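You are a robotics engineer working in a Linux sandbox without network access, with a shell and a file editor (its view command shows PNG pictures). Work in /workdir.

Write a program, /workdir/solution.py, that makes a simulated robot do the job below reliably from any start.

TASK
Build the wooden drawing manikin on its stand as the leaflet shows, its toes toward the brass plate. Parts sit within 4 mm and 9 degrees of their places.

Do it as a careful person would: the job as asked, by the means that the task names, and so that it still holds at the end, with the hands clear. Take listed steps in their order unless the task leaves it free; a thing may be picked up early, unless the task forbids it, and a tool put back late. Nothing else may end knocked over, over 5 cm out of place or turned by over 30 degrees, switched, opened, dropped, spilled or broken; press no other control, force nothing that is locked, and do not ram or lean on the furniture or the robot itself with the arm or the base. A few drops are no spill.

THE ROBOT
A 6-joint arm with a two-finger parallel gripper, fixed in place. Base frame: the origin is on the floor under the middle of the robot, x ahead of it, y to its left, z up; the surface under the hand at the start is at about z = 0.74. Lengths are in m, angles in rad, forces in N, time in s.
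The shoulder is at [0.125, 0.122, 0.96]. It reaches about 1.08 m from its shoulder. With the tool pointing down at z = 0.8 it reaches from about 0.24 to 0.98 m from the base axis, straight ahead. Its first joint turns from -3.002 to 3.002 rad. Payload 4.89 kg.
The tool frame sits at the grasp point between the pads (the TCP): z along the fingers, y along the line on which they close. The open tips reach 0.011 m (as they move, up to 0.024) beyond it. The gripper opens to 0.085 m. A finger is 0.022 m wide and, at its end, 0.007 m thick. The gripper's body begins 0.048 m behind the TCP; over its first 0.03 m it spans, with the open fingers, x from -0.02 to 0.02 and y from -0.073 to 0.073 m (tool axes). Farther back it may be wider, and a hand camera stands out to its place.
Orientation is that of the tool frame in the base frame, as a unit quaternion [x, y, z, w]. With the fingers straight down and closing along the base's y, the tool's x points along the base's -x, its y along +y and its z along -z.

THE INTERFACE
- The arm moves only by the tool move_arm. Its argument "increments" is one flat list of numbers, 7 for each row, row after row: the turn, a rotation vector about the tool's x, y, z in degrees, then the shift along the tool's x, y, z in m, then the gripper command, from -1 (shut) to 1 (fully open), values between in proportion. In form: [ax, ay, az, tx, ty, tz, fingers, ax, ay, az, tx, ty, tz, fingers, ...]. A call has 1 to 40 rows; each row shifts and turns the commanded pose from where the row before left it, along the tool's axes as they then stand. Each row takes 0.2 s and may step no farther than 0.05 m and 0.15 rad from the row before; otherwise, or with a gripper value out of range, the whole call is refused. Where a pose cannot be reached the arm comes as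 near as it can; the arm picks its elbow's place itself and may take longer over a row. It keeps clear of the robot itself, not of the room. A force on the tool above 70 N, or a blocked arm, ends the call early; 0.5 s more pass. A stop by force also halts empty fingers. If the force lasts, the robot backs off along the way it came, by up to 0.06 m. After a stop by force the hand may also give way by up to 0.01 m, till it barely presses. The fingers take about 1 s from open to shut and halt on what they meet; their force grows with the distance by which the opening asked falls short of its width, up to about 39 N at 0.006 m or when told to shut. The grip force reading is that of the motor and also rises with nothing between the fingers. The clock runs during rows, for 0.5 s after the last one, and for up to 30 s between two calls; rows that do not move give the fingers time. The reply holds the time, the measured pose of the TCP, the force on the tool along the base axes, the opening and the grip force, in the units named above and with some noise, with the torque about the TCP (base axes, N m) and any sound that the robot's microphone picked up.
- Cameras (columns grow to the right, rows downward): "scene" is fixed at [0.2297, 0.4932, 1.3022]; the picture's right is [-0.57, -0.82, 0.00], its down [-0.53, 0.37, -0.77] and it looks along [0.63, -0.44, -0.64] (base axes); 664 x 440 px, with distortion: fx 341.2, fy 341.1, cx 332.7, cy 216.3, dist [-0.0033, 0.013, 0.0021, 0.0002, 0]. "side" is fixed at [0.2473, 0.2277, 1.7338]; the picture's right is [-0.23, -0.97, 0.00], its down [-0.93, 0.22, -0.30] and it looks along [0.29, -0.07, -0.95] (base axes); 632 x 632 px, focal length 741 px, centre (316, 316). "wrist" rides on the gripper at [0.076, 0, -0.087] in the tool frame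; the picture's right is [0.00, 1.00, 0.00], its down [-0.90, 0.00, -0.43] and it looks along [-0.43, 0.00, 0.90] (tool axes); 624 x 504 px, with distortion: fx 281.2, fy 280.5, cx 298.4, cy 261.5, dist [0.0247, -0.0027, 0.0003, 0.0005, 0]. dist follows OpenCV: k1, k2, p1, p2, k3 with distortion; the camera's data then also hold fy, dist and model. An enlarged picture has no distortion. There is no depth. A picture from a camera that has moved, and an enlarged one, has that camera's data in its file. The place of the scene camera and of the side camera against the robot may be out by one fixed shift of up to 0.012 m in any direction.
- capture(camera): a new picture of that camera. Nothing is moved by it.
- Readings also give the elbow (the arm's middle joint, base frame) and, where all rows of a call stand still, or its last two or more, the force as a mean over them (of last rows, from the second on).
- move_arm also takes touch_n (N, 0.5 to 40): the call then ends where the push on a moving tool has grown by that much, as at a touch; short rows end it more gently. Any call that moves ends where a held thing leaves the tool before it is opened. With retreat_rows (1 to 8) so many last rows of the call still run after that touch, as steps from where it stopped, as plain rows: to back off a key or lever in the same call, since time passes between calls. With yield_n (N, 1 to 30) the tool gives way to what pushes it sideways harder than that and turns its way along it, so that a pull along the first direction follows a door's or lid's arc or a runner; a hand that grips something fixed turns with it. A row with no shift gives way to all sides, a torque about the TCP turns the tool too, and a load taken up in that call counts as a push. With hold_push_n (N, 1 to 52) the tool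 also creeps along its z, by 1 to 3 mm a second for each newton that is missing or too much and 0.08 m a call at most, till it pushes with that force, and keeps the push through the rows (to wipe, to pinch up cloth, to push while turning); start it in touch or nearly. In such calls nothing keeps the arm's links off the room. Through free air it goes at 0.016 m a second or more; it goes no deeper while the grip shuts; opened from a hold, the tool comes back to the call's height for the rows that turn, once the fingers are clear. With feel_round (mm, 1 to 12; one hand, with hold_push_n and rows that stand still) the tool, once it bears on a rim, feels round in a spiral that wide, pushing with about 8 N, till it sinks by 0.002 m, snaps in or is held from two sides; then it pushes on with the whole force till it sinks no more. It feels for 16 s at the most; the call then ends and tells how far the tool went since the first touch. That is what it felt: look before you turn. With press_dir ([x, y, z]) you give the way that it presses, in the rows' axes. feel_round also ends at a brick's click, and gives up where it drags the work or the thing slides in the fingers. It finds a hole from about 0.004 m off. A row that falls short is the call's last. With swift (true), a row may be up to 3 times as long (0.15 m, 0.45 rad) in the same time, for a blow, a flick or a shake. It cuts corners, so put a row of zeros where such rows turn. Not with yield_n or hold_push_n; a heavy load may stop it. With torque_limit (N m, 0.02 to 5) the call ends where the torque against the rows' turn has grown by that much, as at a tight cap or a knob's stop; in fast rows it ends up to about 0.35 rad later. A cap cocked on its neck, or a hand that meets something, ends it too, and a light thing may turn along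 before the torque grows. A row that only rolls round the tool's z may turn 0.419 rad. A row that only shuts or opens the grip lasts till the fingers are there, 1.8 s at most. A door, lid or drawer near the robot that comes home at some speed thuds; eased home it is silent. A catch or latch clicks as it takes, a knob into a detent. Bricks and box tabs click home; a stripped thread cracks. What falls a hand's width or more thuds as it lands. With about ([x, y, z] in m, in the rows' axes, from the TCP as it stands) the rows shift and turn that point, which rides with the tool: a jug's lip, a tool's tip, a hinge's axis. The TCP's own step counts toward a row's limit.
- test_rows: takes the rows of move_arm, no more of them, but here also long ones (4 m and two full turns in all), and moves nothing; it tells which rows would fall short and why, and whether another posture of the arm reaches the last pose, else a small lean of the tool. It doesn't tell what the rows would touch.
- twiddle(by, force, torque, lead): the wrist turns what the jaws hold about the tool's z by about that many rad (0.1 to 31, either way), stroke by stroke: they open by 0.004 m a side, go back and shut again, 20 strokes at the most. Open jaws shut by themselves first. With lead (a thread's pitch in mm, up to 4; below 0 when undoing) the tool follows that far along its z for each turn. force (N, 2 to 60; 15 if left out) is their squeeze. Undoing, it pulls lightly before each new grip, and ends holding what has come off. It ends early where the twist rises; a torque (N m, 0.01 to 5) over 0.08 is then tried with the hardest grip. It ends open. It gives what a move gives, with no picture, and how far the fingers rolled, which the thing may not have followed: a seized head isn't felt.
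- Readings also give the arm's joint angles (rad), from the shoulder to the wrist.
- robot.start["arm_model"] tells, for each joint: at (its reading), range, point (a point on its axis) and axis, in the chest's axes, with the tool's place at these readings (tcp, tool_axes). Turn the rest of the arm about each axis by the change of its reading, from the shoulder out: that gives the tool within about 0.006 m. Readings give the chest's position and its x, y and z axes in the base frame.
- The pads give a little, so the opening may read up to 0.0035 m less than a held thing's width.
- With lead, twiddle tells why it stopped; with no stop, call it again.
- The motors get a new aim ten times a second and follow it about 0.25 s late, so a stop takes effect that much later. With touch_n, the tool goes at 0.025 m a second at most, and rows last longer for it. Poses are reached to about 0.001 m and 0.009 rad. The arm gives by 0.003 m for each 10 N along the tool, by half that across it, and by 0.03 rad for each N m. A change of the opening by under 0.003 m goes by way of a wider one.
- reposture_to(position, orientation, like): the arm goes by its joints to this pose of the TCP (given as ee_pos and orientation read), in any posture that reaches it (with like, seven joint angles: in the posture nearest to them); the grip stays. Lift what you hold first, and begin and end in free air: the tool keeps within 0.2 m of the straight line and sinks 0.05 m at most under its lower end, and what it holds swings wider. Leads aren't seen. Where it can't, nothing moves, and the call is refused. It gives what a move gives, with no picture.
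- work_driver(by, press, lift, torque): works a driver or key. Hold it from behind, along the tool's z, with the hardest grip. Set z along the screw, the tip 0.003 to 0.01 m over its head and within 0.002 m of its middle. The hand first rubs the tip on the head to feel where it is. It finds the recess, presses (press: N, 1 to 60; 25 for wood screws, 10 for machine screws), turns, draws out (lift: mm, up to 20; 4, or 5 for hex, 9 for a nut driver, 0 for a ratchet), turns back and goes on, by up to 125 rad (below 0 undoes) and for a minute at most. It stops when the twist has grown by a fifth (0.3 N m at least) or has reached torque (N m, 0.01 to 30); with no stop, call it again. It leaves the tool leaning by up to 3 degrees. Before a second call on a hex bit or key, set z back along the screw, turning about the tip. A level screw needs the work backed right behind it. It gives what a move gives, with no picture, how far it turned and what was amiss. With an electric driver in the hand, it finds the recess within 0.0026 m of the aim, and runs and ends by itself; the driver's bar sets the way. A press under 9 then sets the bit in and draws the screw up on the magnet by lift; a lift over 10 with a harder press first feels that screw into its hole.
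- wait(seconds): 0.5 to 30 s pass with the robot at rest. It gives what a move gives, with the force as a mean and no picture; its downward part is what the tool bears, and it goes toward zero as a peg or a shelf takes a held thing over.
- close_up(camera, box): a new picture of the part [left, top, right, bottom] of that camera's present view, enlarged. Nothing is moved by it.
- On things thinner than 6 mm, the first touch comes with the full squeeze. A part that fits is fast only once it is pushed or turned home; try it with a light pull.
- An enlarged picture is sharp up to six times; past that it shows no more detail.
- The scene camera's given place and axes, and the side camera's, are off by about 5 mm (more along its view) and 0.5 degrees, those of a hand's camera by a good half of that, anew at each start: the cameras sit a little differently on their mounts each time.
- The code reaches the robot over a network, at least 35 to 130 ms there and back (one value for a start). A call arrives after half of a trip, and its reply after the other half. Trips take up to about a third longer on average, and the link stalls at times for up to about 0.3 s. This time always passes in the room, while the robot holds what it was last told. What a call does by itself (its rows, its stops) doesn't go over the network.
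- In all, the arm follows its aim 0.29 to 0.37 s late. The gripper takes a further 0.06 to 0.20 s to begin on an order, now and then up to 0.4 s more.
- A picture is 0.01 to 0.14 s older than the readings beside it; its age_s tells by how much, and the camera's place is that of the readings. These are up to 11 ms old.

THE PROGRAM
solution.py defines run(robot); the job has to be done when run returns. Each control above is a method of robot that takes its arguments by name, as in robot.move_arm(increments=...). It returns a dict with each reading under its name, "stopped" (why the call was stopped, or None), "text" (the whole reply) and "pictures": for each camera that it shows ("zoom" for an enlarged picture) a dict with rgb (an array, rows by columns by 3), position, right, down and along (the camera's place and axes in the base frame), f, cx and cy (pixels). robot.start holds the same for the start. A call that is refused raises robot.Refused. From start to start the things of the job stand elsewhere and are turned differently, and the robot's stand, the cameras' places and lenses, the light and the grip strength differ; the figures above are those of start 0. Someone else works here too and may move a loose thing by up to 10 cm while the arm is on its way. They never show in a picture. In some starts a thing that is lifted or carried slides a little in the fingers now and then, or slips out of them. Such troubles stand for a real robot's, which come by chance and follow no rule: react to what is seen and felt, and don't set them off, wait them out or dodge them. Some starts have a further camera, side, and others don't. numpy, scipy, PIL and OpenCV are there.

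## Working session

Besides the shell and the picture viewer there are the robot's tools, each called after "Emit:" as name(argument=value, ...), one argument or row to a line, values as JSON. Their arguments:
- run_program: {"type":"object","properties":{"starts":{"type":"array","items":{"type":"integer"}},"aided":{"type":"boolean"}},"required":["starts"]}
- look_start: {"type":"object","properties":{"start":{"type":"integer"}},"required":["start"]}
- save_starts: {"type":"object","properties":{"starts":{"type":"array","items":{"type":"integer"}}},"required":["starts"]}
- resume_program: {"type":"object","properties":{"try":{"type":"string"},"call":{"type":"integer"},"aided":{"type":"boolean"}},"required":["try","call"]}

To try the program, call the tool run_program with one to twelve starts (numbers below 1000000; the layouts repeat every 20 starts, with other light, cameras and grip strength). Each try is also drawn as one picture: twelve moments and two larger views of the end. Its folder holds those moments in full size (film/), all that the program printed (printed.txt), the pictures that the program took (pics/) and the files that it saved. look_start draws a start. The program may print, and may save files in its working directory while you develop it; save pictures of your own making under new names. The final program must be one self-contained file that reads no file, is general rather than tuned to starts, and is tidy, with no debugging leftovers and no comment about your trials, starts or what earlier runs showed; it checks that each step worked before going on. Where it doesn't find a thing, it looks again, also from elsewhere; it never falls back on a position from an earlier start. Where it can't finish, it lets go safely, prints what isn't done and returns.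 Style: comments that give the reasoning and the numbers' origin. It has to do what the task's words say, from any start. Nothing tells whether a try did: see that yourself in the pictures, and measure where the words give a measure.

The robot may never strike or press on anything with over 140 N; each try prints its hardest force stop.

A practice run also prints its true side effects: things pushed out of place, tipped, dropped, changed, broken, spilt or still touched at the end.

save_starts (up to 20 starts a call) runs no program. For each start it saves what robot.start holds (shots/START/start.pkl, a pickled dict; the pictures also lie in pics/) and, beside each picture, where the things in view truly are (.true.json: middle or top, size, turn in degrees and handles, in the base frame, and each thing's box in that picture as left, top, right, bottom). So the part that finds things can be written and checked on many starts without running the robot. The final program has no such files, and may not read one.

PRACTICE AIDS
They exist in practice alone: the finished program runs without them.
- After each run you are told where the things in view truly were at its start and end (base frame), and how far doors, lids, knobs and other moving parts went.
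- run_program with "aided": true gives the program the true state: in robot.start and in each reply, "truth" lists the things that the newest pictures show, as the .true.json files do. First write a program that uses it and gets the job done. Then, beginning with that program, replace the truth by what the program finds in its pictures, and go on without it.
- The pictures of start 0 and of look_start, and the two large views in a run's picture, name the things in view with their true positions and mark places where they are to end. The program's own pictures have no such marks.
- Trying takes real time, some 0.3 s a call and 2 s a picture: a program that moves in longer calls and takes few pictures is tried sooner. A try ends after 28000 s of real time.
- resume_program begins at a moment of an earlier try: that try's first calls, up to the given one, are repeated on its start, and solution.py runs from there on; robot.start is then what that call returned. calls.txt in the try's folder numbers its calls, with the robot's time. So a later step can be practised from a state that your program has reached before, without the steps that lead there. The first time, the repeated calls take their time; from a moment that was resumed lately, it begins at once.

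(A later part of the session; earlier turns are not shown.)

```bash
cd /workdir; cat src/f_plan.py; cat dev/env.py dev/dbg.py dev/exp1.py dev/exp4.py
```

```text
# ---------------------------------------------------------------- keeping clear of things

FAR = 30.0          # clearances are worked out only up to this
CARRY_HEIGHT = 80   # on its way the hand stays this far over the table: over the tallest loose part, wherever it is
CARRY_STEP = 20     # for each row of 0.2 s with a part in the fingers
CUBE = np.array(list(itertools.product((-1, 1), repeat=3)))


def box_distance(points, boxes):
    """The least distance from any of the points to any of the boxes (low corner, high corner)."""
    points = points[np.all((points > boxes[:, 0].min(0) - FAR) & (points < boxes[:, 1].max(0) + FAR), axis=1)]
    if not len(points):
        return FAR
    outside = np.maximum(np.maximum(boxes[:, :1] - points, points - boxes[:, 1:]), 0)
    return min(FAR, np.sqrt((outside ** 2).sum(2).min()))


def segment_distance(points, a, b):
    share = np.clip((points - a) @ (b - a) / ((b - a) @ (b - a)), 0, 1)
    return np.linalg.norm(points - a - share[..., None] * (b - a), axis=-1)


def box_corners(boxes):
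    return (boxes.mean(1)[:, None] + CUBE * (boxes[:, 1:] - boxes[:, :1]) / 2).reshape(-1, 3)


def hand_corners(tool, gap, load=None):
    """The corners of the boxes round the hand and its load, in the base frame."""
    half = box_corners(hand_boxes(gap))
    return moved(tool, np.vstack([half, half * (1, -1, 1)] + ([moved(load.grip, box_corners(load.box))] if load else [])))


def hand_bottom(tool, gap, load=None):
    return hand_corners(tool, gap, load)[:, 2].min()


class Load:
    """A part in the fingers: grip is its pose in the tool frame."""

    def __init__(self, thing, grip, gap):
        self.thing, self.grip, self.gap = thing, grip, gap
        self.likeness = None
        self.box = np.array([[thing.shape.low, thing.shape.high]])


class Room:
    """What is known to stand on the table, and ways for the arm between those things."""

    def __init__(self, kin):
        self.kin = kin
        self.table = 740.0   # as the robot's description gives it, till the stand has been measured
        self.things = []
        self.built = []      # of these, the stand and what is on it
        self.stand = self.rack = self.leaflet = None

    def clearance(self, tool, gap, load=None, but=None, going_up=False):
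        """The room left round arm, hand and load; negative out of reach. With going_up, what is lower doesn't count."""
        q = self.kin.joints(tool)
        if q is None:
            return -1.0
        links, boxes, bottom = self.kin.chain(q)[1], hand_boxes(gap), hand_bottom(tool, gap, load)
        # The robot keeps hand and wrist about 200 mm from its own column, and would fall short of such a pose.
        column = moved(tool, [(0, 0, 0), (100, 0, -100), (0, 0, -self.kin.hand)]) - self.kin.chest[:3, 3]
        if np.hypot(column[:, 0], column[:, 1]).min() < 215 or hand_bottom(tool, gap) < self.table + 0.5:
            return -1.0
        least = FAR
        if self.leaflet:
            # The wall may be right behind the leaflet's prop, and need not be quite parallel to it.
            ends = [moved(tool, (60, 0, -110))] + [end for link in links[2:] for end in link[:2]]
            least = min(least, 170 - 45 - moved(inverse(self.leaflet.pose), ends)[:, 1].max())
        for thing in self.things:
            if thing is but or (load and thing is load.thing):
                continue
            middle, reach = thing.middle, thing.shape.radius + FAR
            near_links = [link for link in links if segment_distance(middle, *link[:2]) < reach + link[2]]
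            if not near_links and np.linalg.norm(middle - moved(tool, (0, 0, -60))) > reach + 135:
                continue
            cloud = moved(thing.pose, thing.shape.cloud)
            if going_up:
                cloud = cloud[cloud[:, 2] > bottom - 0.8]
            if not len(cloud):
                continue
            points = moved(inverse(tool), cloud)
            if load:
                least = min(least, box_distance(moved(inverse(load.grip), points), load.box))
            points[:, 1] = np.abs(points[:, 1])
            least = min(least, box_distance(points, boxes))
            for a, b, radius in near_links:
                least = min(least, segment_distance(cloud[::3], a, b).min() - radius - 10)
        return least

    def keeps_off(self, tool, gap):
        """Whether the hand would be clear of the stand even if someone had shifted it by 100 mm."""
        points = hand_corners(tool, gap) - self.stand.pose[:3, 3]
        built = np.vstack([thing.corners for thing in self.built]) - self.stand.pose[:3, 3]
        built = built[built[:, 2] > points[:, 2].min() - 15]
        if not len(built):
            return True
        points = points[points[:, 2] < built[:, 2].max() + 15]
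        return np.hypot(points[:, 0], points[:, 1]).min() > np.hypot(built[:, 0], built[:, 1]).max() + 115

    def passable(self, tool, gap, load=None):
        return hand_bottom(tool, gap, load) > self.table + CARRY_HEIGHT - 5 and self.clearance(tool, gap, load) > 18

    def way_out(self, corners, gap, load, step):
        """The poses through corners, of which the first may be close to things and the last is in open space; or None.
        A pause at each corner keeps the lagging arm from cutting it."""
        if not self.passable(corners[-1], gap, load):
            return None
        left = self.clearance(corners[0], gap, load, going_up=True)
        least, poses = np.clip(left / 2, 0.5, 10), [corners[0]]
        grace = 25 if left < 1 else 0   # the way that it has to get clear of what it touches at first
        for a, b in zip(corners, corners[1:]):
            length, gone = apart(a, b)[0], 0
            while gone < length - 1:
                # Steps of little more than the room that is left can't jump the rod.
                gone = min(length, gone + max(left, 0) + 3)
                left = self.clearance(shift(*(b - a)[:3, 3] * gone / length) @ a, gap, load, going_up=b[2, 3] > a[2, 3] - 1)
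                if left <= (least if gone > grace else -0.5):
                    return None
            if length > 1:
                poses, grace = poses + line(a, b, step) + [b] * 2, 0
        return poses

    def exits(self, pose, top, gap):
        """Ways for the empty hand from pose to open space at the height top: straight up, or first a little away
        from the stand; and then as far from the stand as is needed."""
        away = unit((moved(pose, (0, 0, -80)) - self.stand.pose[:3, 3]) * (1, 1, 0) + 1e-6)
        inward = unit((self.kin.chest[:3, 3] - pose[:3, 3]) * (1, 1, 0))
        for aside in (pose, shift(*away * 60) @ pose):
            # Far out, the arm gets higher only by drawing in.
            lifts = [shift(*inward * distance + (0, 0, max(0, top - pose[2, 3]))) @ aside for distance in range(0, 200, 20)]
            raised = next((lift for lift in lifts if self.kin.joints(lift) is not None), pose)
            outs = [shift(*away * distance) @ raised for distance in range(0, 240, 30)]
            outside = next((out for out in outs if self.keeps_off(out, gap)), None)
            way = outside is not None and self.way_out([pose, aside, raised, outside], gap, None, 45)
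            if way:
                yield way

    def swings(self, a, b):
        """Ways from a to b: one swing of the joints, or two that go wider round the robot's column."""
        direct = self.kin.swing(a, b, 45)
        if direct:
            yield direct
            middle = direct[len(direct) // 2]
            middle = shift(*unit((middle[:3, 3] - self.kin.chest[:3, 3]) * (1, 1, 0)) * 130) @ middle
            halves = self.kin.swing(a, middle, 45), self.kin.swing(middle, b, 45)
            if all(halves):
                yield halves[0] + halves[1]

    def routes(self, start, goal, gaps):
        """Clear ways for the empty hand, the lowest first. Each is two lists of poses: through open space, and in
        to the goal. gaps are the fingers' openings for the two."""
        for top in np.arange(min(start[2, 3], goal[2, 3]), self.table + 560, 35):
            outs = list(self.exits(start, top, gaps[0]))
            ins = list(self.exits(goal, top, gaps[1])) if outs else []
            for out, back in itertools.product(outs, ins):
                for across in self.swings(out[-1], back[-1]):
                    if all(self.keeps_off(pose, gaps[0]) and self.passable(pose, gaps[0]) for pose in across):
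                        yield out[1:] + across, back[-2::-1]

    def glide(self, a, b, via, load):
        """Clear poses that take the load level and straight from a over the points via to b; or None.
        The hand turns as in a swing of the joints."""
        qa, qb, middle = self.kin.joints(a), self.kin.joints(b), moved(load.grip, load.thing.shape.middle)
        corners = np.array([moved(a, middle)[:2], *via, moved(b, middle)[:2]])
        lengths = np.r_[0, np.cumsum(np.linalg.norm(np.diff(corners, axis=0), axis=1))]
        count = max(len(self.kin.swing(a, b, 45)), int(lengths[-1] / CARRY_STEP) + 1)
        bottom, poses = hand_bottom(a, load.gap, load), [a]
        for share in np.arange(1, count + 1) / count:
            turn = frame(self.kin.chain(qa + (qb - qa) * share)[0][:3, :3])
            place = [np.interp(share * lengths[-1], lengths, values) for values in corners.T] - moved(turn, middle)[:2]
            pose = shift(*place, bottom - hand_bottom(turn, load.gap, load)) @ turn
            if not self.passable(pose, load.gap, load) or np.abs(self.kin.joints(pose) - self.kin.joints(poses[-1])).max() > 0.5:
                return None
            poses += line(poses[-1], pose, 1.5 * CARRY_STEP)
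        return poses[1:]

    def carries(self, start, goal, load):
        """Clear ways with a part in the fingers, as routes gives them. A part that falls from high up or near the
        table's front edge ends on the floor, so those come first that are low, short and not in front of the stand."""
        gap, stand = load.gap, self.stand.pose[:2, 3]
        front = -self.leaflet.pose[:2, 1]
        around = [moved(about("z", angle), (1, 0, 0))[:2] for angle in range(0, 360, 30)]
        offsets = [np.zeros(2)] + [way * distance for distance in (50, 100, 160) for way in around]
        vias = [[]] + [[stand + way * distance] for distance in (90, 130, 180) for way in around]
        bottoms = [hand_bottom(pose, gap, load) for pose in (start, goal)]

        def corners(end, top, offset):
            """From the start (0) or the goal (1): up and then aside, or aside and then down."""
            pose, rise = (start, goal)[end], top - bottoms[end]
            return [pose, shift(0, 0, rise) @ pose if rise > 30 else shift(*offset, 0) @ pose, shift(*offset, rise) @ pose]

        @functools.cache
        def way_out(end, top, index):
            pose, corner, last = corners(end, top, offsets[index])
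            under = shift(*offsets[index], 0) @ pose   # for a hand that has an arm of the manikin over it
            return self.way_out([pose, corner, last], gap, load, CARRY_STEP) \
                or index and self.way_out([pose, under, last], gap, load, CARRY_STEP)

        def risk(points):
            points = np.array(points)
            weights = points[:, 2] - self.table + 2 * np.maximum(0, (points[:, :2] - stand) @ front)
            return np.linalg.norm(np.diff(points, axis=0), axis=1) @ (weights[1:] + weights[:-1])

        plans = []
        for top in [self.table + CARRY_HEIGHT + more for more in (0, 40, 100, 170, 240, 320)] + bottoms:
            out = next(filter(None, (way_out(0, top, index) for index in range(len(offsets)))), None)
            for index, offset in enumerate(offsets if out else []):
                last = [pose[:3, 3] for pose in corners(1, top, offset)[::-1]]
                plans += [(risk([start[:3, 3], out[-1][:3, 3], *[(*point, last[0][2]) for point in via], *last]),
                           out, top, index, via) for via in vias]
        for _, out, top, index, via in sorted(plans, key=lambda plan: plan[0]):
            back = way_out(1, top, index)
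            across = back and self.glide(out[-1], back[-1], via, load)
            if across:
                yield out[1:] + across, back[-2::-1]


# ---------------------------------------------------------------- choosing a grip

def across(*headings):
    """Frames whose y is a closing line square to a part's z, at these headings; with none given, at any."""
    return [about("z", heading + 90) for heading in headings or range(0, 180, 15)]


ENDWISE = [about("x", 90)]   # along a part's z: good only for moving one that has fallen over out into the open
# Where a part may be gripped: (the point between the pads, its width there, the closing lines, a cost).
# Flat or long faces come first, as they turn a part square to the pads and keep it from tipping. No grip on a foot
# has its socket off the closing line: the push on the pin would swing it round between the pads.
GRIP_SITES = {
    "foot": [((0, -11.55, 8), 46.7, across(90), 0), ((0, -11.55, 2.5), 46.7, across(90), 30),
             ((0, 0, 16.4), 17, across(*range(45, 150, 15)), 45), ((0, 0, 10), 20, ENDWISE, 40)],
    "shin": [((0, 0, 43), 19.6, across(), 0), ((0, 0, 34), 68, ENDWISE, 60)],
    "thigh": [((0, 0, 36), 24.7, across(), 0), ((0, 0, 35), 70, ENDWISE, 60)],
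    "pelvis": [((0, 0, 9), 32.2, across(90), 0), ((0, 0, 9), 57.9, across(0), 40), ((0, 0, 14), 28, ENDWISE, 0)],
    "waist ball": [((0, 0, 9), 26.4, across(90), 0), ((0, 0, 9), 26.4, across(), 20), ((0, 0, 9), 18, ENDWISE, 0)],
    "chest": [((0, 0, 35), 33.9, across(90), 0), ((0, 0, 52), 13.4, across(0), 90), ((0, 0, 33.6), 67.2, ENDWISE, 60)],
    "head": [((0, 0, 22), 28.6, across(), 0), ((0, 0, 20), 40, ENDWISE, 40)],
    "upper arm": [((26, 0, 7.6), 15, across(90), 0), ((0, 0, 6), 21.9, across(75, 90, 105), 30),
                  ((24.7, 0, 7), 71.3, across(0), 70), ((26, 0, 7.6), 15, ENDWISE, 0)],
    "forearm": [((0, 0, 22), 14.9, across(90), 0), ((0, 0, 22), 14.9, across(60, 75, 105, 120), 10),
                ((0, 0, 16), 14.9, across(), 40), ((0, 0, 32.5), 65, [about("x", 85.5), about("x", 94.5)], 60)],   # it lies aslant by 4.5
}
PITCHES = sorted({*range(-180, 180, 10), *range(-135, 180, 90), -35, 35})
TIP_CLEARANCE = 1.8   # of the fingertips over what a part stands on: the arm's 1 mm of error, and some to spare


class Grip:
    """A way to hold a part: tool is the TCP's pose in the part's frame."""

    def __init__(self, tool, width, cost):
        self.tool, self.width, self.cost = tool, width, cost


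def pad_spots(width):
    """Where on the pads a site may lie, as (cost, x, z) in the tool frame, the best first. Their middle, 5 mm beyond
    the TCP, holds best; but near the table only their lower corner gets to the site."""
    spots = []
    for x, inset in itertools.product((0, -3, 3, -6, 6, -8, 8, -10, 10), np.arange(1, fingertip(width) - 5)):
        z, cost = fingertip(width) - inset, 0.1 * x ** 2 + 12 * max(0, 3 - min(inset, 11 - abs(x)))
< truncated lines 262-284 >
...[np.all(spots[:, 1:] @ tool_ups[:, ::2].T <= -lifts, axis=1)]:
                if any(np.hypot(x - other_x, z - other_z) < 7 for other_x, other_z in taken):
                    continue
                tool = shift(*site) @ turn @ shift(-x, 0, -z)
                points = moved(inverse(tool), shape.cloud)
                points[:, 1] = np.abs(points[:, 1])
                if box_distance(points, boxes[:3]) > 0.2 and box_distance(points, boxes[3:]) > 2.5:
                    yield Grip(tool, width, cost + extra + spot_cost + 25 * bool(taken))
                    # Only a part that has fallen over may lie where there is room just for the pads' tips or edges.
                    if lean_of(thing.pose) < 5:
                        break
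                    taken.append((x, z))


def along_pads(tool, rise):
    """The pose higher by rise that open fingers get to without touching what is between them."""
    way = (0, 0, 1) - tool[2, 1] * tool[:3, 1]
    return shift(*way * rise / way[2]) @ tool


def crowding(clearance):
    """The cost of little room: 2 mm is the least that the arm's error allows, 12 mm is as good as free."""
    return 100 * np.exp(-clearance / 3.5) if clearance > 2 else np.inf

import glob,pickle,time,sys
sys.path.insert(0,'/workdir')
for f in sorted(glob.glob('/workdir/src/[a-y]_*.py')): exec(compile(open(f).read(),f,'exec'))
from sheet import sheet
np.set_printoptions(precision=2,suppress=True,linewidth=170)
def overlay(view,mount,things,others=(),scale=1):
    im=view.rgb[...,::-1].copy()
    if scale!=1: im=cv2.resize(im,None,fx=scale,fy=scale,interpolation=cv2.INTER_CUBIC)
    at=outline(view,view.tool@mount,posed(things),posed(others),4)[1]
    for u in (at+.5)*scale-.5: cv2.circle(im,(int(round(u[0])),int(round(u[1]))),1,(255,0,0),-1)
    return im
def d6(T): return np.r_[T[:3,3],np.degrees(rotvec(T))]
def unpack(v): return View(dict(v,rgb=cv2.imdecode(v['rgb'],1)),v['tool'],v['gap'])
def records(d):
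    import io; out={}; f=io.BytesIO(b"".join(open(p,"rb").read() for p in sorted(glob.glob(d+"/fits*.pkl"))))
    while True:
        try: r=pickle.load(f)
        except Exception: break
        r['views']=[unpack(v) for v in r['views']]; r['things']=[Thing(*t) for t in r['things']]; r['others']=[Thing(*t) for t in r['others']]; out[r['n']]=r
    return out
import pickle,time,sys,traceback
np.set_printoptions(precision=2,suppress=True,linewidth=200)
LOG=open('log.txt','w',buffering=1); T0=time.time(); NP=[0]; NC=[0]; TRUE={}; LASTV=[None]; RECN=[0,None]
def log(*a): print(f'[{time.time()-T0:.0f} #{NC[0]}]',*a,file=LOG)
def rec(d):
    if RECN[1] is None or RECN[1].tell()>3e7: RECN[0]+=1; RECN[1]=open(f'fits{RECN[0]}.pkl','wb')
    pickle.dump(d,RECN[1]); RECN[1].flush()
def overlay(view,mount,things,others=(),scale=1):
    im=view.rgb[...,::-1].copy()
    at=outline(view,view.tool@mount,posed(things),posed(others),4)[1]
    for u in at: cv2.circle(im,(int(round(u[0])),int(round(u[1]))),1,(255,0,0),-1)
    return im
def save(name,im):
    NP[0]+=1; cv2.imwrite(f'ov_{NP[0]:03d}_{name.replace(" ","_")}.jpg',im,[1,80])
def d6(T): return np.r_[T[:3,3],np.degrees(rotvec(T))]
def packv(v): return dict(rgb=cv2.imencode('.jpg',v.rgb,[1,97,cv2.IMWRITE_JPEG_SAMPLING_FACTOR,cv2.IMWRITE_JPEG_SAMPLING_FACTOR_444])[1],f=v.f,cx=v.centre[0]+.5,cy=v.centre[1]+.5,tool=v.tool,gap=v.gap)
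_fit=Lookout.fit; PEND=[]
def terr(self,t):
    """true middle less mine"""
    tr=getattr(self.arm.robot,'truth_',None)
    if not tr: return []
    c=[np.array(o['centre'])*1000-t.middle for o in tr if t.kind in o['name'] and 'centre' in o]
    if not c: return ['T?']
    o=[o for o in tr if t.kind in o['name'] and 'centre' in o][int(np.argmin([np.linalg.norm(x) for x in c]))]
    extra=['yaw %.1f'%wrapped(o['yaw']-yaw_of(t.pose),180)] if t.kind in('forearm','upper arm','chest') and 'yaw' in o else []
    return ['T',np.round(min(c,key=np.linalg.norm),1),*extra]
def flush():
    if not PEND: return
    P=PEND[:]; PEND.clear(); self,who,f,th,oth,views,freedom,doubt,k,mount=max(P,key=lambda p:p[2].match*min(1,p[2].points/60))
    now=[Thing(a,f.change@b) for a,b in th]; others=[Thing(*o) for o in oth]
    save(who+'_'+th[0][0],overlay(views[-1 if who=='identify' else 0],f.mount,now,others))
    log(f'fit{NP[0]}',who,th[0][0],d6(inverse(f.pivot)@f.change@f.pivot),'match %.2f'%f.match,*(['worst %.2f'%f.worst] if len(views)>1 else []),f.points,*([] if who in('stand_has_moved','turn_stand') else terr(self,now[0])),*([d6(inverse(mount)@f.mount)] if k.get('mount_freedom') else []),*(['of',np.array([p[2].match for p in P])[:12]] if len(P)>1 else []))
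    rec(dict(n=NP[0],who=who,things=th,others=oth,views=[packv(v) for v in views],mount=mount,pivot=f.pivot,freedom=freedom,doubt=doubt,k=k))
def fit_dbg(self,things,views,freedom,doubt,pivot=None,**k):
    fr=sys._getframe(1); fr=fr.f_back if fr.f_code.co_name in('refit','find_on') else fr; who=fr.f_code.co_name; who={'flat_part':'identify'}.get(who,who)
    if PEND and (PEND[0][5][0] is not views[0] or PEND[0][1]!=who): flush()
    f=_fit(self,things,views,freedom,doubt,pivot,**k)
    PEND.append((self,who,f,[(t.kind,t.pose) for t in things],[(t.kind,t.pose) for t in self.room.things if t not in things],views,freedom,doubt,k,self.arm.mount))
    if who not in('identify','examine','leaning_part','turn_stand','find_leaflet'): flush()
    return f
Lookout.fit=fit_dbg
KNOWN={'stopped','text','time_s','ee_pos','orientation','force','ft_torque','finger_gap','finger_force','joint angles','elbow','chest position','chest axes','pictures','truth','mean force',"joints allow a turn about the tool's z of"}
class Spy:
    def __init__(s,r): s.r=r; s.start=r.start; s.Refused=r.Refused; s.job=None; s.end=None; s.truth_=None
    def __getattr__(s,n):
        def call(**k):
            flush(); r=getattr(s.r,n)(**k); NC[0]+=1; s.last=r
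            if r.get('truth'): s.truth_=r['truth']
            odd={a[:60]:str(b)[:80] for a,b in r.items() if a not in KNOWN and not a.startswith('stopped in row')}
            if 'ee_pos' in r:
                who=sys._getframe(1); names=[]
                while who and len(names)<6: names.append(who.f_code.co_name); who=who.f_back
                j=s.job; P=frame(Rotation.from_quat(r['orientation']).as_matrix(),np.array(r['ee_pos'])*1000)
                stop=r['stopped'] and ('TOUCH' if 'as much as' in r['stopped'] else 'STOP '+r['stopped'][:200])
                if ('insert' in names or 'press' in names) and s.end is not None and j.load:
                    Rz=s.job.room.stand.pose[:3,:3]
                    log('      ',[q for q in names if q in('feel','rest','go','press')][0],Rz.T@s.end[:3,:3]@(inverse(s.end)@P@j.load.grip)[:3,3] if j.load.thing.kind!='forearm' else (inverse(j.place_of(s.seat))@P@j.load.grip)[:3,3],'F',Rz.T@r.get('mean force',r['force']),stop or '',odd or '')
                elif stop or odd or names[1]=='fingers': log('      ' if not(stop or odd) else '  !',*names[1:4],'gap',round(r['finger_gap']*1000,1),'F',r['force'],'z',r['ee_pos'][2],stop or '',odd or '')
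            return r
        return call
_init=Lookout.__init__
def init_dbg(self,robot):
    spy=Spy(robot); _init(self,spy); spy.job=self; JOB[0]=self
Lookout.__init__=init_dbg
def wrap(cls,name,before=None,after=None):
    f=getattr(cls,name)
    def g(self,*a,**k):
        if before: before(self,*a,**k)
        try: r=f(self,*a,**k)
        except (Trouble,Hopeless) as e:
            flush()
            if not getattr(e,'logged',0): log('TROUBLE in',name,':',e); e.logged=1
            raise
        flush()
        if after: after(self,r,*a,**k)
        return r
    g.__code__=g.__code__.replace(co_name='_'); setattr(cls,name,g)
def slim(st):
    if not hasattr(slim,'v'): w=dict(st['pictures']['wrist']); w['rgb']=np.zeros_like(w['rgb']); slim.v={k:v for k,v in st.items() if k not in('truth','pictures')}; slim.v['pictures']={'wrist':w}
    return slim.v
def state(self): return dict(things=[(t.kind,t.pose) for t in self.room.things],mount=self.arm.mount,cast=self.arm.cast,table=self.room.table,seats=[self.room.things.index(s.part) if s.part else None for s in self.seats],missing=list(self.missing),call=NC[0],aim=self.arm.aim,opening=self.arm.opening,lost_near=self.lost_near,start=slim(self.arm.robot.start))
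STATES=[]
def b_step(s,seat):
    STATES.append(state(s)); pickle.dump(STATES,open('states.pkl','wb')); log('=====',seat.kind)
def b_ins(s,seat,end,*a): s.arm.robot.end=end; s.arm.robot.seat=seat; s.n0=NC[0]
wrap(Job,'insert',b_ins,lambda s,r,seat,end,*a:log('insert ->',r,'calls',NC[0]-s.n0,s.room.stand.pose[:3,:3].T@((s.arm.pose@s.load.grip)[:3,3]-end[:3,3])))
wrap(Job,'reseat',lambda s,seat:(log('RESEAT',s.height_on(seat,s.load.thing),round(lean_of(s.load.thing.pose),1)),b_ins(s,seat,s.nearest_end(seat,s.load.thing))))
wrap(Job,'step',b_step)
wrap(Handler,'take',lambda s,t,g,*a:log('take',t.kind,np.round(t.middle),'lean',round(lean_of(t.pose)),'cost',round(g.cost),'w',g.width,'pitch',round(lean_of(g.tool@about('x',180))),'com',np.round(moved(inverse(g.tool),t.shape.mass_centre))))
_ng=Likeness.new_grip; _lk=Likeness.__init__; JOB=[None]
def lk(self,view,mount,thing,grip): _lk(self,view,mount,thing,grip); self.view=view
Likeness.__init__=lk
def new_grip(self,view):
    g=_ng(self,view); j=JOB[0]; t=j.load.thing; t.pose=view.tool@j.load.grip; e0=terr(j,t)
    m=np.eye(4) if g is None else g@inverse(self.grip); t.pose=view.tool@m@j.load.grip
    im=view.rgb[...,::-1].copy()
    for u in view.pixels(moved(inverse(self.mount)@m,self.points)): cv2.circle(im,(int(u[0]),int(u[1])),1,(255,0,0),-1)
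    save('slide_'+t.kind,im)
    log(f'fit{NP[0]}','held' if g is None else 'SLID',t.kind,'gap %.1f'%view.gap,*e0,*([] if g is None else ['by',t.middle-moved(view.tool@j.load.grip,t.shape.middle),'turn',d6(m)[3:],*terr(j,t)]))
    rec(dict(n=NP[0],who='slide',things=[(t.kind,view.tool@self.grip)],others=[],views=[packv(self.view),packv(view)],mount=self.mount,grip=self.grip,err=e0))
    return g
Likeness.new_grip=new_grip
def b_id(s,*a): s.n1=len(s.room.things)
wrap(Lookout,'identify',b_id,lambda s,r,v,p:log('identify',np.round(p[:2]),'%.2f'%s.flat,'->',*((s.room.things[-1].kind,np.round(s.room.things[-1].middle,1),round(yaw_of(s.room.things[-1].pose)),'lean',round(lean_of(s.room.things[-1].pose))) if len(s.room.things)>s.n1 else ['none'])))
def a_flat(s,r,things,patch,views):
    s.flat=r[0]
def a_lean(s,r,views,place,flat):
    log('LEANING',len(views),'->',r and (r.kind,np.round(r.middle),round(lean_of(r.pose)),*terr(s,r)),'flat was',flat and (flat.kind,round(lean_of(flat.pose))))
    NP[0]+=1; rec(dict(n=NP[0],who='lean',things=[(t.kind,t.pose) for t in (r,flat) if t],others=[(t.kind,t.pose) for t in s.room.things],views=[packv(v) for v in views],mount=s.arm.mount,place=place,missing=list(s.missing),table=s.room.table,truth=s.arm.robot.truth_))
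    cv2.imwrite(f'ov_{NP[0]:03d}_lean.jpg',np.hstack([overlay(v,s.arm.mount,[t for t in [r or flat] if t],s.room.things) for v in views]),[1,80])
wrap(Lookout,'flat_part',None,a_flat); wrap(Lookout,'leaning_part',None,a_lean); Lookout.flat=0
wrap(Lookout,'scan',lambda s,spot,turn=0:log('scan',np.round(spot[:2]),turn,'missing',len(s.missing)))
wrap(Lookout,'forget',lambda s,t:log('FORGET',t.kind,np.round(t.middle)))
wrap(Lookout,'find_scene',None,lambda s,r:log('scene stand',s.room.stand.middle,round(yaw_of(s.room.stand.pose)),'leaflet',moved(s.room.leaflet.pose,(0,97,0))[:2],round(yaw_of(s.room.leaflet.pose)),'rack',s.room.rack and s.room.rack.middle,'cast',s.arm.cast))
wrap(Lookout,'measure_stand',lambda s,**k:log('MEASURE STAND'),lambda s,r,**k:log('stand',s.room.stand.middle,round(yaw_of(s.room.stand.pose),1),'table',round(s.room.table,2)))
wrap(Handler,'set_down',lambda s,e:log('SET DOWN',np.round(e[0][:3,3]),round(lean_of(e[0])),len(e)))
wrap(Job,'unload',lambda s,seat:log('UNLOAD gap',round(s.arm.gap,1),np.round(s.arm.pose[:3,3])))
wrap(Job,'measure_carrier',None,lambda s,r,seat:log('arms',*[f"{t.kind} {np.round(moved(inverse(s.room.stand.pose),t.pose[:3,3])[:2],1)} {wrapped(yaw_of(t.pose)-yaw_of(s.room.stand.pose),180):.1f}" for t in s.room.built if t.kind in('chest','upper arm')]))
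def verdict(s):
    """true middles of the built parts less their nominal ones, in the true stand's frame"""
    tr=s.arm.robot.truth_
    st=[o for o in tr or [] if o['name'].endswith('stand')]
    if not st: return
    P=upright(np.array(st[0]['centre'])*1000,st[0]['yaw'])@shift(*-SHAPES['stand'].middle); P[2,3]=st[0]['foot_top_z'][0]*1000
    def nominal(q): return (nominal(q.carrier) if q.carrier else P)@q.pose
    for q in s.seats:
        c=[(np.array(o['centre'])*1000-moved(nominal(q),SHAPES[q.kind].middle),o) for o in tr if q.kind in o['name']]
        if c:
            d,o=min(c,key=lambda x:np.linalg.norm(x[0])); log('VERDICT',q.kind,np.round(P[:3,:3].T@d,1),'' if ALIKE[q.kind] is ROUND else round(wrapped(o['yaw']-yaw_of(nominal(q)),360/len(ALIKE[q.kind])),1))
wrap(Job,'inspect',lambda s:log('===== inspect'),lambda s,r:log('inspected'))
_is_home=Job.is_home
def is_home(s,seat,thing):
    r=_is_home(s,seat,thing); flush(); off=inverse(s.nearest_end(seat,thing)@seat.sag)@thing.pose
    log('home' if r else 'NOT HOME',seat.kind,np.round(d6(off),1)); return r
Job.is_home=is_home
def b_build(s,r):
    s.arm.picture(); s.arm.robot.capture(camera='scene'); verdict(s)
wrap(Job,'build',None,b_build)
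def run(robot):
    j=Job(robot)
    try: j.build()
    except (Trouble,Hopeless) as e: print('stopped',e); j.give_up()
P_DROP=0.4
def run(robot):
    j=Job(robot); arm=j.arm; rng=np.random.default_rng(int(abs(robot.start['pictures']['wrist']['f'])*1000)); left=[None]; done=collections.Counter()
    follow=arm.follow; take=j.take
    def tk(t,g):
        if time.time()-T0>5400: raise Hopeless('time')
        left[0]=None; take(t,g); n=sum(bool(s.part) for s in j.seats)
        if not done[n] and rng.random()<P_DROP: left[0]=int(rng.integers(4,24+n))
        done[n]+=1
    def fl(poses,**k):
        if j.load and left[0] is not None and not k:
            if left[0]<len(poses):
                n=left[0]; left[0]=None; poses=poses+[poses[-1]]*4
                rows=arm.rows(poses[:n+4]); o=min(j.load.gap+6,85)/85*2-1
                for i in range(n,n+2): rows[7*i+6]=o
                arm.note(arm.robot.move_arm(increments=rows[-7*40:] if n+4<=40 else rows[:7*40])); arm.aim=poses[min(n+3,39)]
                arm.rest(); p=(poses[n]@j.load.grip)[:3,3]
                log('FORCED DROP',j.load.thing.kind,np.round(p),'in stand',np.round(moved(inverse(j.room.stand.pose),p)),'gap',arm.gap)
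                if arm.gap<j.load.gap-6: raise Trouble('forced drop')
                raise Trouble('forced drop failed')
            left[0]-=len(poses)
        return follow(poses,**k)
    arm.follow=fl; j.take=tk
    try: j.build()
    except (Trouble,Hopeless) as e:
        print('stopped',e); j.give_up(); arm.robot.capture(camera='scene')
```

```bash
cd /workdir; ls runs | tail -40 | tr '\n' ' '; echo; grep -n -A14 "fit23[0-9] " runs/019_start119/log.txt | cut -c1-200 | sed -n 1,70p; ls dev
```

```text
017_start9 018_start0 018_start12 018_start16 018_start17 018_start3 018_start9 019_start100 019_start105 019_start109 019_start114 019_start116 019_start119 
570:[2435 #1006] fit230 follow_play upper arm [-0.36  0.12 -0.01  0.01  0.01  0.57] match 1.00 129 T [-0.2 -0.  -0.4] yaw -0.3
571-[2435 #1006] arms chest [-0.2 -0.2] -0.6 upper arm [-42.4   0.2] -0.1 upper arm [41.4 -0.5] -0.1
572-[2439 #1006] take forearm [ 780. -229.  785.] lean 0 cost 21 w 14.9 pitch 35 com [3. 0. 5.]
573:[2443 #1009] fit231 stand_has_moved stand [ 0.28  0.29 -0.    0.    0.    0.06] match 0.88 165
574-[2444 #1010]        fingers reach take gap 23.1 F [0.1, 0.0, 0.4] z 1.1027  
575:[2447 #1012] fit232 stand_has_moved stand [-0.58 -1.41 -0.    0.    0.    0.58] match 0.94 181
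576:[2448 #1013] fit233 take forearm [ 0.56 -0.17  0.    0.    0.    2.51] match 1.00 91 T [-0.2 -0.3 -0.5] yaw 0.1
577-[2453 #1016]        fingers take _ gap 14.5 F [0.6, 0.1, 0.0] z 0.7816  
578:[2462 #1021] fit234 held forearm gap 14.5 T [ 0.5  0.2 -0.5] yaw -0.2
579:[2464 #1022] fit235 stand_has_moved stand [-0.31 -0.61 -0.    0.    0.   -0.2 ] match 0.95 221
580:[2470 #1024] fit236 held forearm gap 14.5 T [2.1 0.3 0.5] yaw 29.7
581:[2472 #1025] fit237 stand_has_moved stand [-0.36 -0.01 -0.01  0.    0.    0.25] match 0.90 176
582-[2474 #1026]        feel [ 0.51 -0.55 13.43] F [ 0.22 -0.17  0.13]  
583-[2484 #1027]        feel [ 0.27 -0.54  2.89] F [-0.7   0.07  0.4 ] TOUCH 
584-[2491 #1028]        rest [ 0.34 -0.48  2.99] F [-0.24 -0.07  0.35]  
585:[2494 #1029] fit238 SLID forearm gap 14.5 T [1.2 0.3 0.7] yaw 29.7 by [  0.46   0.67 -19.02] turn [-0.  -1.5 -0. ] T [ 0.7 -0.4 19.7] yaw 29.7
586-[2494 #1029] insert -> True calls 4 [  2.2   -0.41 -16.1 ]
587-[2506 #1030]        fingers let_go place gap 24.3 F [-0.5, 0.6, 0.0] z 1.0222  
588:[2510 #1032] fit239 check_seat forearm [-0.88 -0.97  1.69 -2.53 -2.49  5.1 ] match 0.51 59 T [5.7 3.8 1.9] yaw 21.5
589-[2510 #1032] home forearm [-0.9 -1.   1.7 -2.5 -2.5  5.1]
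590-[2510 #1032] ===== inspect
591-[2510 #1032] MEASURE STAND
592-[2532 #1051] fit240 measure_stand stand [ 1.66  0.16 -0.    0.    0.   -0.6 ] match 0.78 worst 0.73 2678 T [ 0.1  0.3 -0.6] [0. 0. 0. 0. 0. 0.]
593-[2532 #1051] stand [ 631.85 -371.33  856.57] 50.4 table 740.07
594-[2535 #1054] fit241 follow_play chest [-0.12 -0.14 -0.   -0.   -0.01  0.54] match 0.93 70 T [-0.2 -0.  -0.5] yaw -0.3
595-[2536 #1055] fit242 follow_play upper arm [-0.6   0.    0.   -0.   -0.01 -0.9 ] match 0.97 100 T [-0.4  0.5 -0.4] yaw 0.1
596-[2536 #1055] arms chest [-0.3 -0.3] -0.1 upper arm [-41.9  -0.4] -0.5 upper arm [41.3 -0.3] 0.5
597-[2539 #1058] fit243 follow_play chest [ 0.27  0.13 -0.01 -0.03  0.02 -0.02] match 0.99 78 T [-0.3 -0.3 -0.5] yaw -0.3
598-[2540 #1059] fit244 follow_play upper arm [ 0.13 -0.26  0.01  0.    0.   -0.67] match 0.98 122 T [-0.4  0.1 -0.4] yaw -0.2
599-[2540 #1059] arms chest [-0.1 -0.2] -0.1 upper arm [-41.6  -0.2] -0.5 upper arm [41.7 -0.4] -0.2
600-[2552 #1069] fit245 examine head [-0.48  0.51 -0.92  0.32 -0.08 -1.29] match 1.00 worst 1.00 145 T [ 0.4 -0.3 -0.3] of [0.99 1.   1.   0.85 1.   1.   0.99 1.  ]
601-[2552 #1069] home head [-0.4  0.4 -0.9  0.2 -0.1 -0.3]
602-[2553 #1069] fit246 examine forearm [-0.7   0.2  -0.13  0.56  0.32 -0.17] match 0.97 worst 0.95 191 T [ 0.7  0.2 -0.2] yaw 0.2 of [0.97 0.97 0.97 0.95 0.96 0.33 0.42 0.54]
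collect.py
data.py
dbg.py
dry.py
dry2.py
dry3.py
ed1.py
ed2.py
ed3.py
ed4.py
ed5.py
env.py
exp1.py
exp2.py
exp3.py
exp4.py
i_job_old.py
kt.py
lf.py
lg.sh
old_job.py
ov.py
parts0.py
parts1.py
plan20.py
shape.py
slide0.py
src_013
src_018
src_019
st.py
stand.py
stand2.py
stand2_cam.pkl
stand2_tool.pkl
stand_cam.pkl
stand_tool.pkl
sub.py
t10.py
t11.py
t2.py
t20.py
t21.py
t22.py
t23.py
t24.py
t3.py
t4.py
t5.py
t6.py
t7.py
t8.py
t9.py
t_cast.py
t_fit.py
t_plan.py
truthy.py
```

```bash
cd /workdir; cat src/g_find.py; sed -n 255,290p src/f_plan.py
```

```text
# ---------------------------------------------------------------- finding things in pictures

def shades(view):
    """Yellowness and redness as shares of the brightness, so that a shadow changes neither; and the brightness."""
    yellow, red, bright = cv2.split(tones(cv2.GaussianBlur(view.rgb.astype(np.float32), (0, 0), 1)))
    return yellow / (bright + 20), red / (bright + 20), bright


def on_plane(view, camera, pixel, height):
    ray = camera[:3, :3] @ view.rays(np.array([pixel]))[0]
    return camera[:3, 3] + ray * (height - camera[2, 3]) / min(ray[2], -1e-6)


def sample(view, camera, picture, points):
    """What picture, made from view, holds at an array of points (rows, columns, 3); 0 outside it."""
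    at = view.pixels(moved(inverse(camera), points)).astype(np.float32)
    return cv2.remap(picture.astype(np.float32), at, None, cv2.INTER_LINEAR)


def level_grid(middle, half, step):
    x, y = np.meshgrid(*[np.arange(-half, half + step, step)] * 2)
    return np.dstack([x, y, 0 * x]) + middle


def hidden(view, camera, things):
    """Where the fingers and these things are in the picture."""
    return silhouette(view, camera, posed(things) + [(piece, view.tool) for piece in finger_pieces(round(view.gap))])


def spot_stand(views, mount, table):
    """The middle of the stand's disc, the only dark red one of that size, or None."""
    radius = np.linalg.norm(level_grid((0, 0, 0), 96, 3), axis=2)
    disc, ring = radius < 69, (radius > 72) & (radius < 90)
    kernel = (disc / disc.sum() - ring / ring.sum()).astype(np.float32)
    found = []
    for view in views:
        camera = view.tool @ mount
        yellow, red, _ = shades(view)
        # The disc has 0.3 more of this than table, floor and pale wood, which all have 0 but for a colour cast.
        dark = red - yellow > 0.18 + min(0, np.median(red - yellow))
        grid = level_grid((*camera[:2, 3], table + 18), 600, 3)
        score = cv2.filter2D(sample(view, camera, dark, grid), -1, kernel)
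        found.append((score.max(), grid.reshape(-1, 3)[score.argmax()]))
    best, middle = max(found, key=lambda peak: peak[0], default=(0, None))
    if best < 0.45:   # plate, rod, gloss and what is built on it hide up to half of it
        return None
    return np.mean([peak for score, peak in found if score > 0.85 * best and np.linalg.norm(peak - middle) < 30], 0)


def stand_pose(views, mount, middle, table):
    """The stand's rough pose: turned so that its plate, yellow or glaring white, covers what is least red."""
    plate = level_grid((0, -50, 0), 16, 2)[6:11]
    yaws, scores = np.arange(0, 360, 3), 0
    for view in views:
        yellow, red, _ = shades(view)
        points = np.array([moved(upright(middle, yaw), plate + (0, 0, 2)).reshape(-1, 3) for yaw in yaws])
        scores = scores + np.minimum(sample(view, view.tool @ mount, yellow - red, points), -0.1).mean(1)
    return upright((*middle[:2], table), yaws[np.argmax(scores)]) @ shift(0, 6, 0)


def table_colour(views, mount, middle):
    """The colour round the stand. The table is grey, so this tells the camera's cast."""
    angle = np.linspace(0, 2 * np.pi, 200)
    ring = np.array([np.c_[np.cos(angle), np.sin(angle), 0 * angle] * radius for radius in (85, 95, 105)]) + middle
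    colours = np.vstack([sample(view, view.tool @ mount, view.rgb, ring).reshape(-1, 3) for view in views])
    colours = colours[(colours.min(1) > 70) & (colours.max(1) < 235)]
    return np.median(colours / colours.mean(1, keepdims=True), axis=0) if len(colours) else np.ones(3)


def triangulated(views, mount):
    """Points in space, from the features that pairs of views share."""
    sift, matcher, found, points = cv2.SIFT_create(contrastThreshold=0.02), cv2.BFMatcher(), [], [np.zeros((0, 3))]
    for view in views:
        camera = view.tool @ mount
        keys, marks = sift.detectAndCompute(cv2.cvtColor(view.rgb, cv2.COLOR_RGB2GRAY), 1 - hidden(view, camera, []))
        if len(keys) > 1:
            rays = view.rays(np.array([key.pt for key in keys])) @ camera[:3, :3].T
            found.append((camera[:3, 3], rays / np.linalg.norm(rays, axis=1, keepdims=True), marks))
    for (a, rays_a, marks_a), (b, rays_b, marks_b) in itertools.combinations(found, 2):
        pairs = np.array([(m.queryIdx, m.trainIdx) for m, n in matcher.knnMatch(marks_a, marks_b, k=2)
                          if m.distance < 0.85 * n.distance]).reshape(-1, 2).astype(int)
        u, v = rays_a[pairs[:, 0]], rays_b[pairs[:, 1]]
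        cosine = (u * v).sum(1)
        on_u = a + u * ((u @ (b - a) - cosine * (v @ (b - a))) / (1 - cosine ** 2 + 1e-9))[:, None]
        on_v = b + v * np.maximum(((on_u - b) * v).sum(1), 0)[:, None]
        # The rays must meet within what 0.4 degrees of error in the mount allow, at an angle of 8 degrees or more.
        points.append(on_u[(np.linalg.norm(on_u - on_v, axis=1) < 5) & (cosine < 0.99)])
    return np.vstack(points)


def spot_leaflet(views, mount, stand):
    """The pose of the leaflet behind the stand, a leaning sheet full of print; and how much of its width was seen."""
    points = triangulated(views, mount) - stand
    points = points[(points[:, 2] > 15) & (points[:, 2] < 280) & (np.linalg.norm(points[:, :2], axis=1) < 700)]
    best = np.zeros(len(points), bool), 0
    # Its front faces the robot's side, and the stand is in front of it.
    for yaw in np.degrees(np.arctan2(stand[1], stand[0])) - 90 + np.arange(-70, 70):
        along, back, up = moved(about("z", -yaw), points).T
        foot = back - LEAFLET_LEAN * up
        for at in range(80, 600, 4):
            on = (abs(foot - at) < 8) & (abs(along) < 550)
            if on.sum() > best[0].sum():
                best = on, yaw
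    on, yaw = best
    if on.sum() < 15 or np.ptp(points[on, 2]) < 60:
        return None, 0
    along, back, up = moved(about("z", -yaw), points[on]).T
    middle = max(along, key=lambda x: (abs(along - x) < 200).sum())
    ends = np.percentile(along[abs(along - middle) < 300], [1, 99])
    return upright(stand, yaw) @ shift(ends.mean(), np.median(back - LEAFLET_LEAN * up), 0), ends[1] - ends[0]


def spot_rack(view, camera, table):
    """The pose of the rack, a blue board of 180 x 120 mm, or None."""
    yellow, red, _ = shades(view)
    grid = level_grid((*camera[:2, 3], table + 10), 500, 2)
    # Yellowness plus 1.6 times redness is red less blue.
    blue = (sample(view, camera, yellow + 1.6 * red < -0.11, grid) > 0.5).astype(np.uint8)
    blue = cv2.morphologyEx(cv2.morphologyEx(blue, cv2.MORPH_OPEN, np.ones((3, 3))), cv2.MORPH_CLOSE, np.ones((9, 9)))
    for contour in cv2.findContours(blue, cv2.RETR_EXTERNAL, cv2.CHAIN_APPROX_SIMPLE)[0]:
        (x, y), (a, b), angle = cv2.minAreaRect(contour * 2)
        if abs(max(a, b) - 180) < 15 and abs(min(a, b) - 120) < 15 and cv2.contourArea(contour * 2) > 0.6 * a * b:
            return upright((*grid[0, 0, :2] + (x, y), table), angle + 90 * (a < b))
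    return None


def wood_mask(view, zoom, stand=0):
    """Where wood shows, at zoom pixels to the mm; within the mask stand, which is dark wood itself, only pale wood."""
    yellow, red, bright = shades(view)
    dark = red - yellow > 0.2
    # The paint specks on table and rack are yellow too, but greenish.
    pale = (yellow > 0.075) & (red > -0.02) & ~dark
    # A flat top in full light glares cream or white: it is brighter than all that is more than 35 mm wide round it.
    glare = (cv2.morphologyEx(bright, cv2.MORPH_TOPHAT, np.ones((int(35 * zoom),) * 2)) > 14) \
        & ((bright > 225) | (bright > 180) & (yellow > 0.035) & (red > -0.04))
    wood = (pale | glare | dark & (stand == 0)).astype(np.uint8)
    return cv2.morphologyEx(cv2.morphologyEx(wood, cv2.MORPH_OPEN, np.ones((3, 3))), cv2.MORPH_CLOSE, np.ones((3, 3)))


def centroid(mask):
    moments = cv2.moments(mask)
    return np.array([moments["m10"], moments["m01"]]) / max(moments["m00"], 1e-9)


class Patch:
    """Wood that nothing known accounts for: mask is where it is in the view, covered where known things are."""

    def __init__(self, view, camera, mask, covered, height):
        self.view, self.camera, self.mask, self.free = view, camera, mask, 1 - covered
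        self.middle = centroid(mask)
        self.place = on_plane(view, camera, self.middle, height)
        x, y, z = moved(inverse(camera), self.place)
        self.area = cv2.countNonZero(mask) * (z / view.f) ** 2 * z / np.linalg.norm((x, y, z))

    def cover(self, thing):
        return silhouette(self.view, self.camera, posed([thing])) & self.free

    def overlap(self, thing):
        mask = self.cover(thing)
        return cv2.countNonZero(mask & self.mask) / cv2.countNonZero(mask | self.mask)


def guesses(patch, kinds, ground):
    """The parts that a patch may be, lying flat at the height ground."""
    found = []
    for kind in kinds:
        for rest in rests(kind):
            height = ground + moved(rest, SHAPES[kind].mass_centre)[2]
            spot, turned_ways = on_plane(patch.view, patch.camera, patch.middle, height), []
            for yaw in range(0, 360 // len(ALIKE[kind]) if lean_of(rest) < 5 else 360, 10):
                thing = Thing(kind, upright((*spot[:2], ground), yaw) @ rest)
                mask = patch.cover(thing)
                if not 0.45 < cv2.countNonZero(mask) / cv2.countNonZero(patch.mask) < 2.2:
                    break
                thing.pose = shift(*spot - on_plane(patch.view, patch.camera, centroid(mask), height)) @ thing.pose
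                turned_ways.append((patch.overlap(thing), yaw, thing))
            kept = []
            for share, yaw, thing in sorted(turned_ways, key=lambda way: -way[0]):
                if all(abs(wrapped(yaw - other)) > 25 and share > better - 0.06 for better, other, _ in kept):
                    kept.append((share, yaw, thing))
            found += kept
    best = max([0.75] + [share for share, _, _ in found])
    return [thing for share, _, thing in found if share > best - 0.15]


def leaning_guesses(patches, kind):
    """A part that leans on something may lie any way: the poses that best cover its patches in several views."""
    random, centre = np.random.default_rng(0), SHAPES[kind].mass_centre
    # How a shift in space moves a point that is seen at a patch's middle, in mm across the picture.
    slopes = [np.c_[np.eye(2), -patch.view.rays(patch.middle[None])[0, :2]] @ patch.camera[:3, :3].T for patch in patches]
    solve = np.linalg.pinv(np.vstack(slopes))
    place = solve @ np.concatenate([slope @ patch.camera[:3, 3] for slope, patch in zip(slopes, patches)])

    def centred(pose):
        masks = [patch.cover(Thing(kind, pose)) for patch in patches]
        misses = [(patch.middle - centroid(mask)) * moved(inverse(patch.camera), place)[2] / patch.view.f * mask.any()
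                  for patch, mask in zip(patches, masks)]
        thing = Thing(kind, shift(*solve @ np.concatenate(misses)) @ pose)
        return np.mean([patch.overlap(thing) for patch in patches]), thing

    turns = Rotation.from_quat(random.normal(size=(600, 4))).as_matrix()
    found = sorted((centred(frame(turn, place) @ shift(*-centre)) for turn in turns), key=lambda pair: -pair[0])[:14]
    for spread in (16, 12, 8, 6, 4, 3):
        for index, _ in itertools.product(range(len(found)), range(10)):
            turned_pose = found[index][1].pose @ motions(0, random.normal(0, spread, (1, 3)), centre)[0]
            found[index] = max(found[index], centred(turned_pose), key=lambda pair: pair[0])
        found = [pair for pair in found if pair[0] > max(share for share, _ in found) - 0.03 - spread / 200]
    return [thing for _, thing in found]


def presence(view, camera, thing, things):
    """The share of a part's silhouette that is wood in the picture; 1 where too little of it is in view to tell."""
    at = view.pixels(moved(inverse(camera), thing.corners))
    if at.min() < 0 or np.any(at.max(0) >= view.size):
        return 1.0
    mask = silhouette(view, camera, posed([thing]))
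    free = mask & ~hidden(view, camera, [other for other in things if other is not thing and other.kind != "rack"])
    if cv2.countNonZero(free) < 0.6 * cv2.countNonZero(mask):
        return 1.0
    wood = wood_mask(view, view.f / np.linalg.norm(thing.middle - camera[:3, 3]))
    return cv2.countNonZero(free & wood) / cv2.countNonZero(free)

def pad_spots(width):
    """Where on the pads a site may lie, as (cost, x, z) in the tool frame, the best first. Their middle, 5 mm beyond
    the TCP, holds best; but near the table only their lower corner gets to the site."""
    spots = []
    for x, inset in itertools.product((0, -3, 3, -6, 6, -8, 8, -10, 10), np.arange(1, fingertip(width) - 5)):
        z, cost = fingertip(width) - inset, 0.1 * x ** 2 + 12 * max(0, 3 - min(inset, 11 - abs(x)))
        spots.append((np.hypot(2 * x, z - 5) + cost / 3, cost, x, z))
    return [spot[1:] for spot in sorted(spots)]


def grips(thing, end):
    """All the grips that suit a part both as it lies and in the pose end, whatever stands around it."""
    shape, poses = thing.shape, (thing.pose, end)
    ups = np.array([pose[2, :3] for pose in poses])
    for site, width, lines, cost in GRIP_SITES[thing.kind]:
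        boxes, heights = hand_boxes(width + 2), (ups @ (site - shape.corners).T).max(1)
        corners, spots = hand_corners(np.eye(4), width - 2), np.array(pad_spots(width))
        for closing, side, pitch in itertools.product(lines, (0, 180), PITCHES):
            incline = np.abs(ups @ closing[:3, 1]).max()
            if incline > 0.6:
                continue
            turn = closing @ pointing(side, pitch)
            tool_ups = ups @ turn[:3, :3]
            slants = np.degrees(np.arccos(np.clip(-tool_ups[:, 2], -1, 1)))
            if slants.max() > 52:
                continue
            lifts = TIP_CLEARANCE - heights - (tool_ups @ corners.T).min(1)
            extra, taken = 0.015 * np.mean(slants ** 2) + 150 * incline, []
            for spot_cost, x, z in spots[np.all(spots[:, 1:] @ tool_ups[:, ::2].T <= -lifts, axis=1)]:
                if any(np.hypot(x - other_x, z - other_z) < 7 for other_x, other_z in taken):
                    continue
                tool = shift(*site) @ turn @ shift(-x, 0, -z)
                points = moved(inverse(tool), shape.cloud)
                points[:, 1] = np.abs(points[:, 1])
                if box_distance(points, boxes[:3]) > 0.2 and box_distance(points, boxes[3:]) > 2.5:
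```

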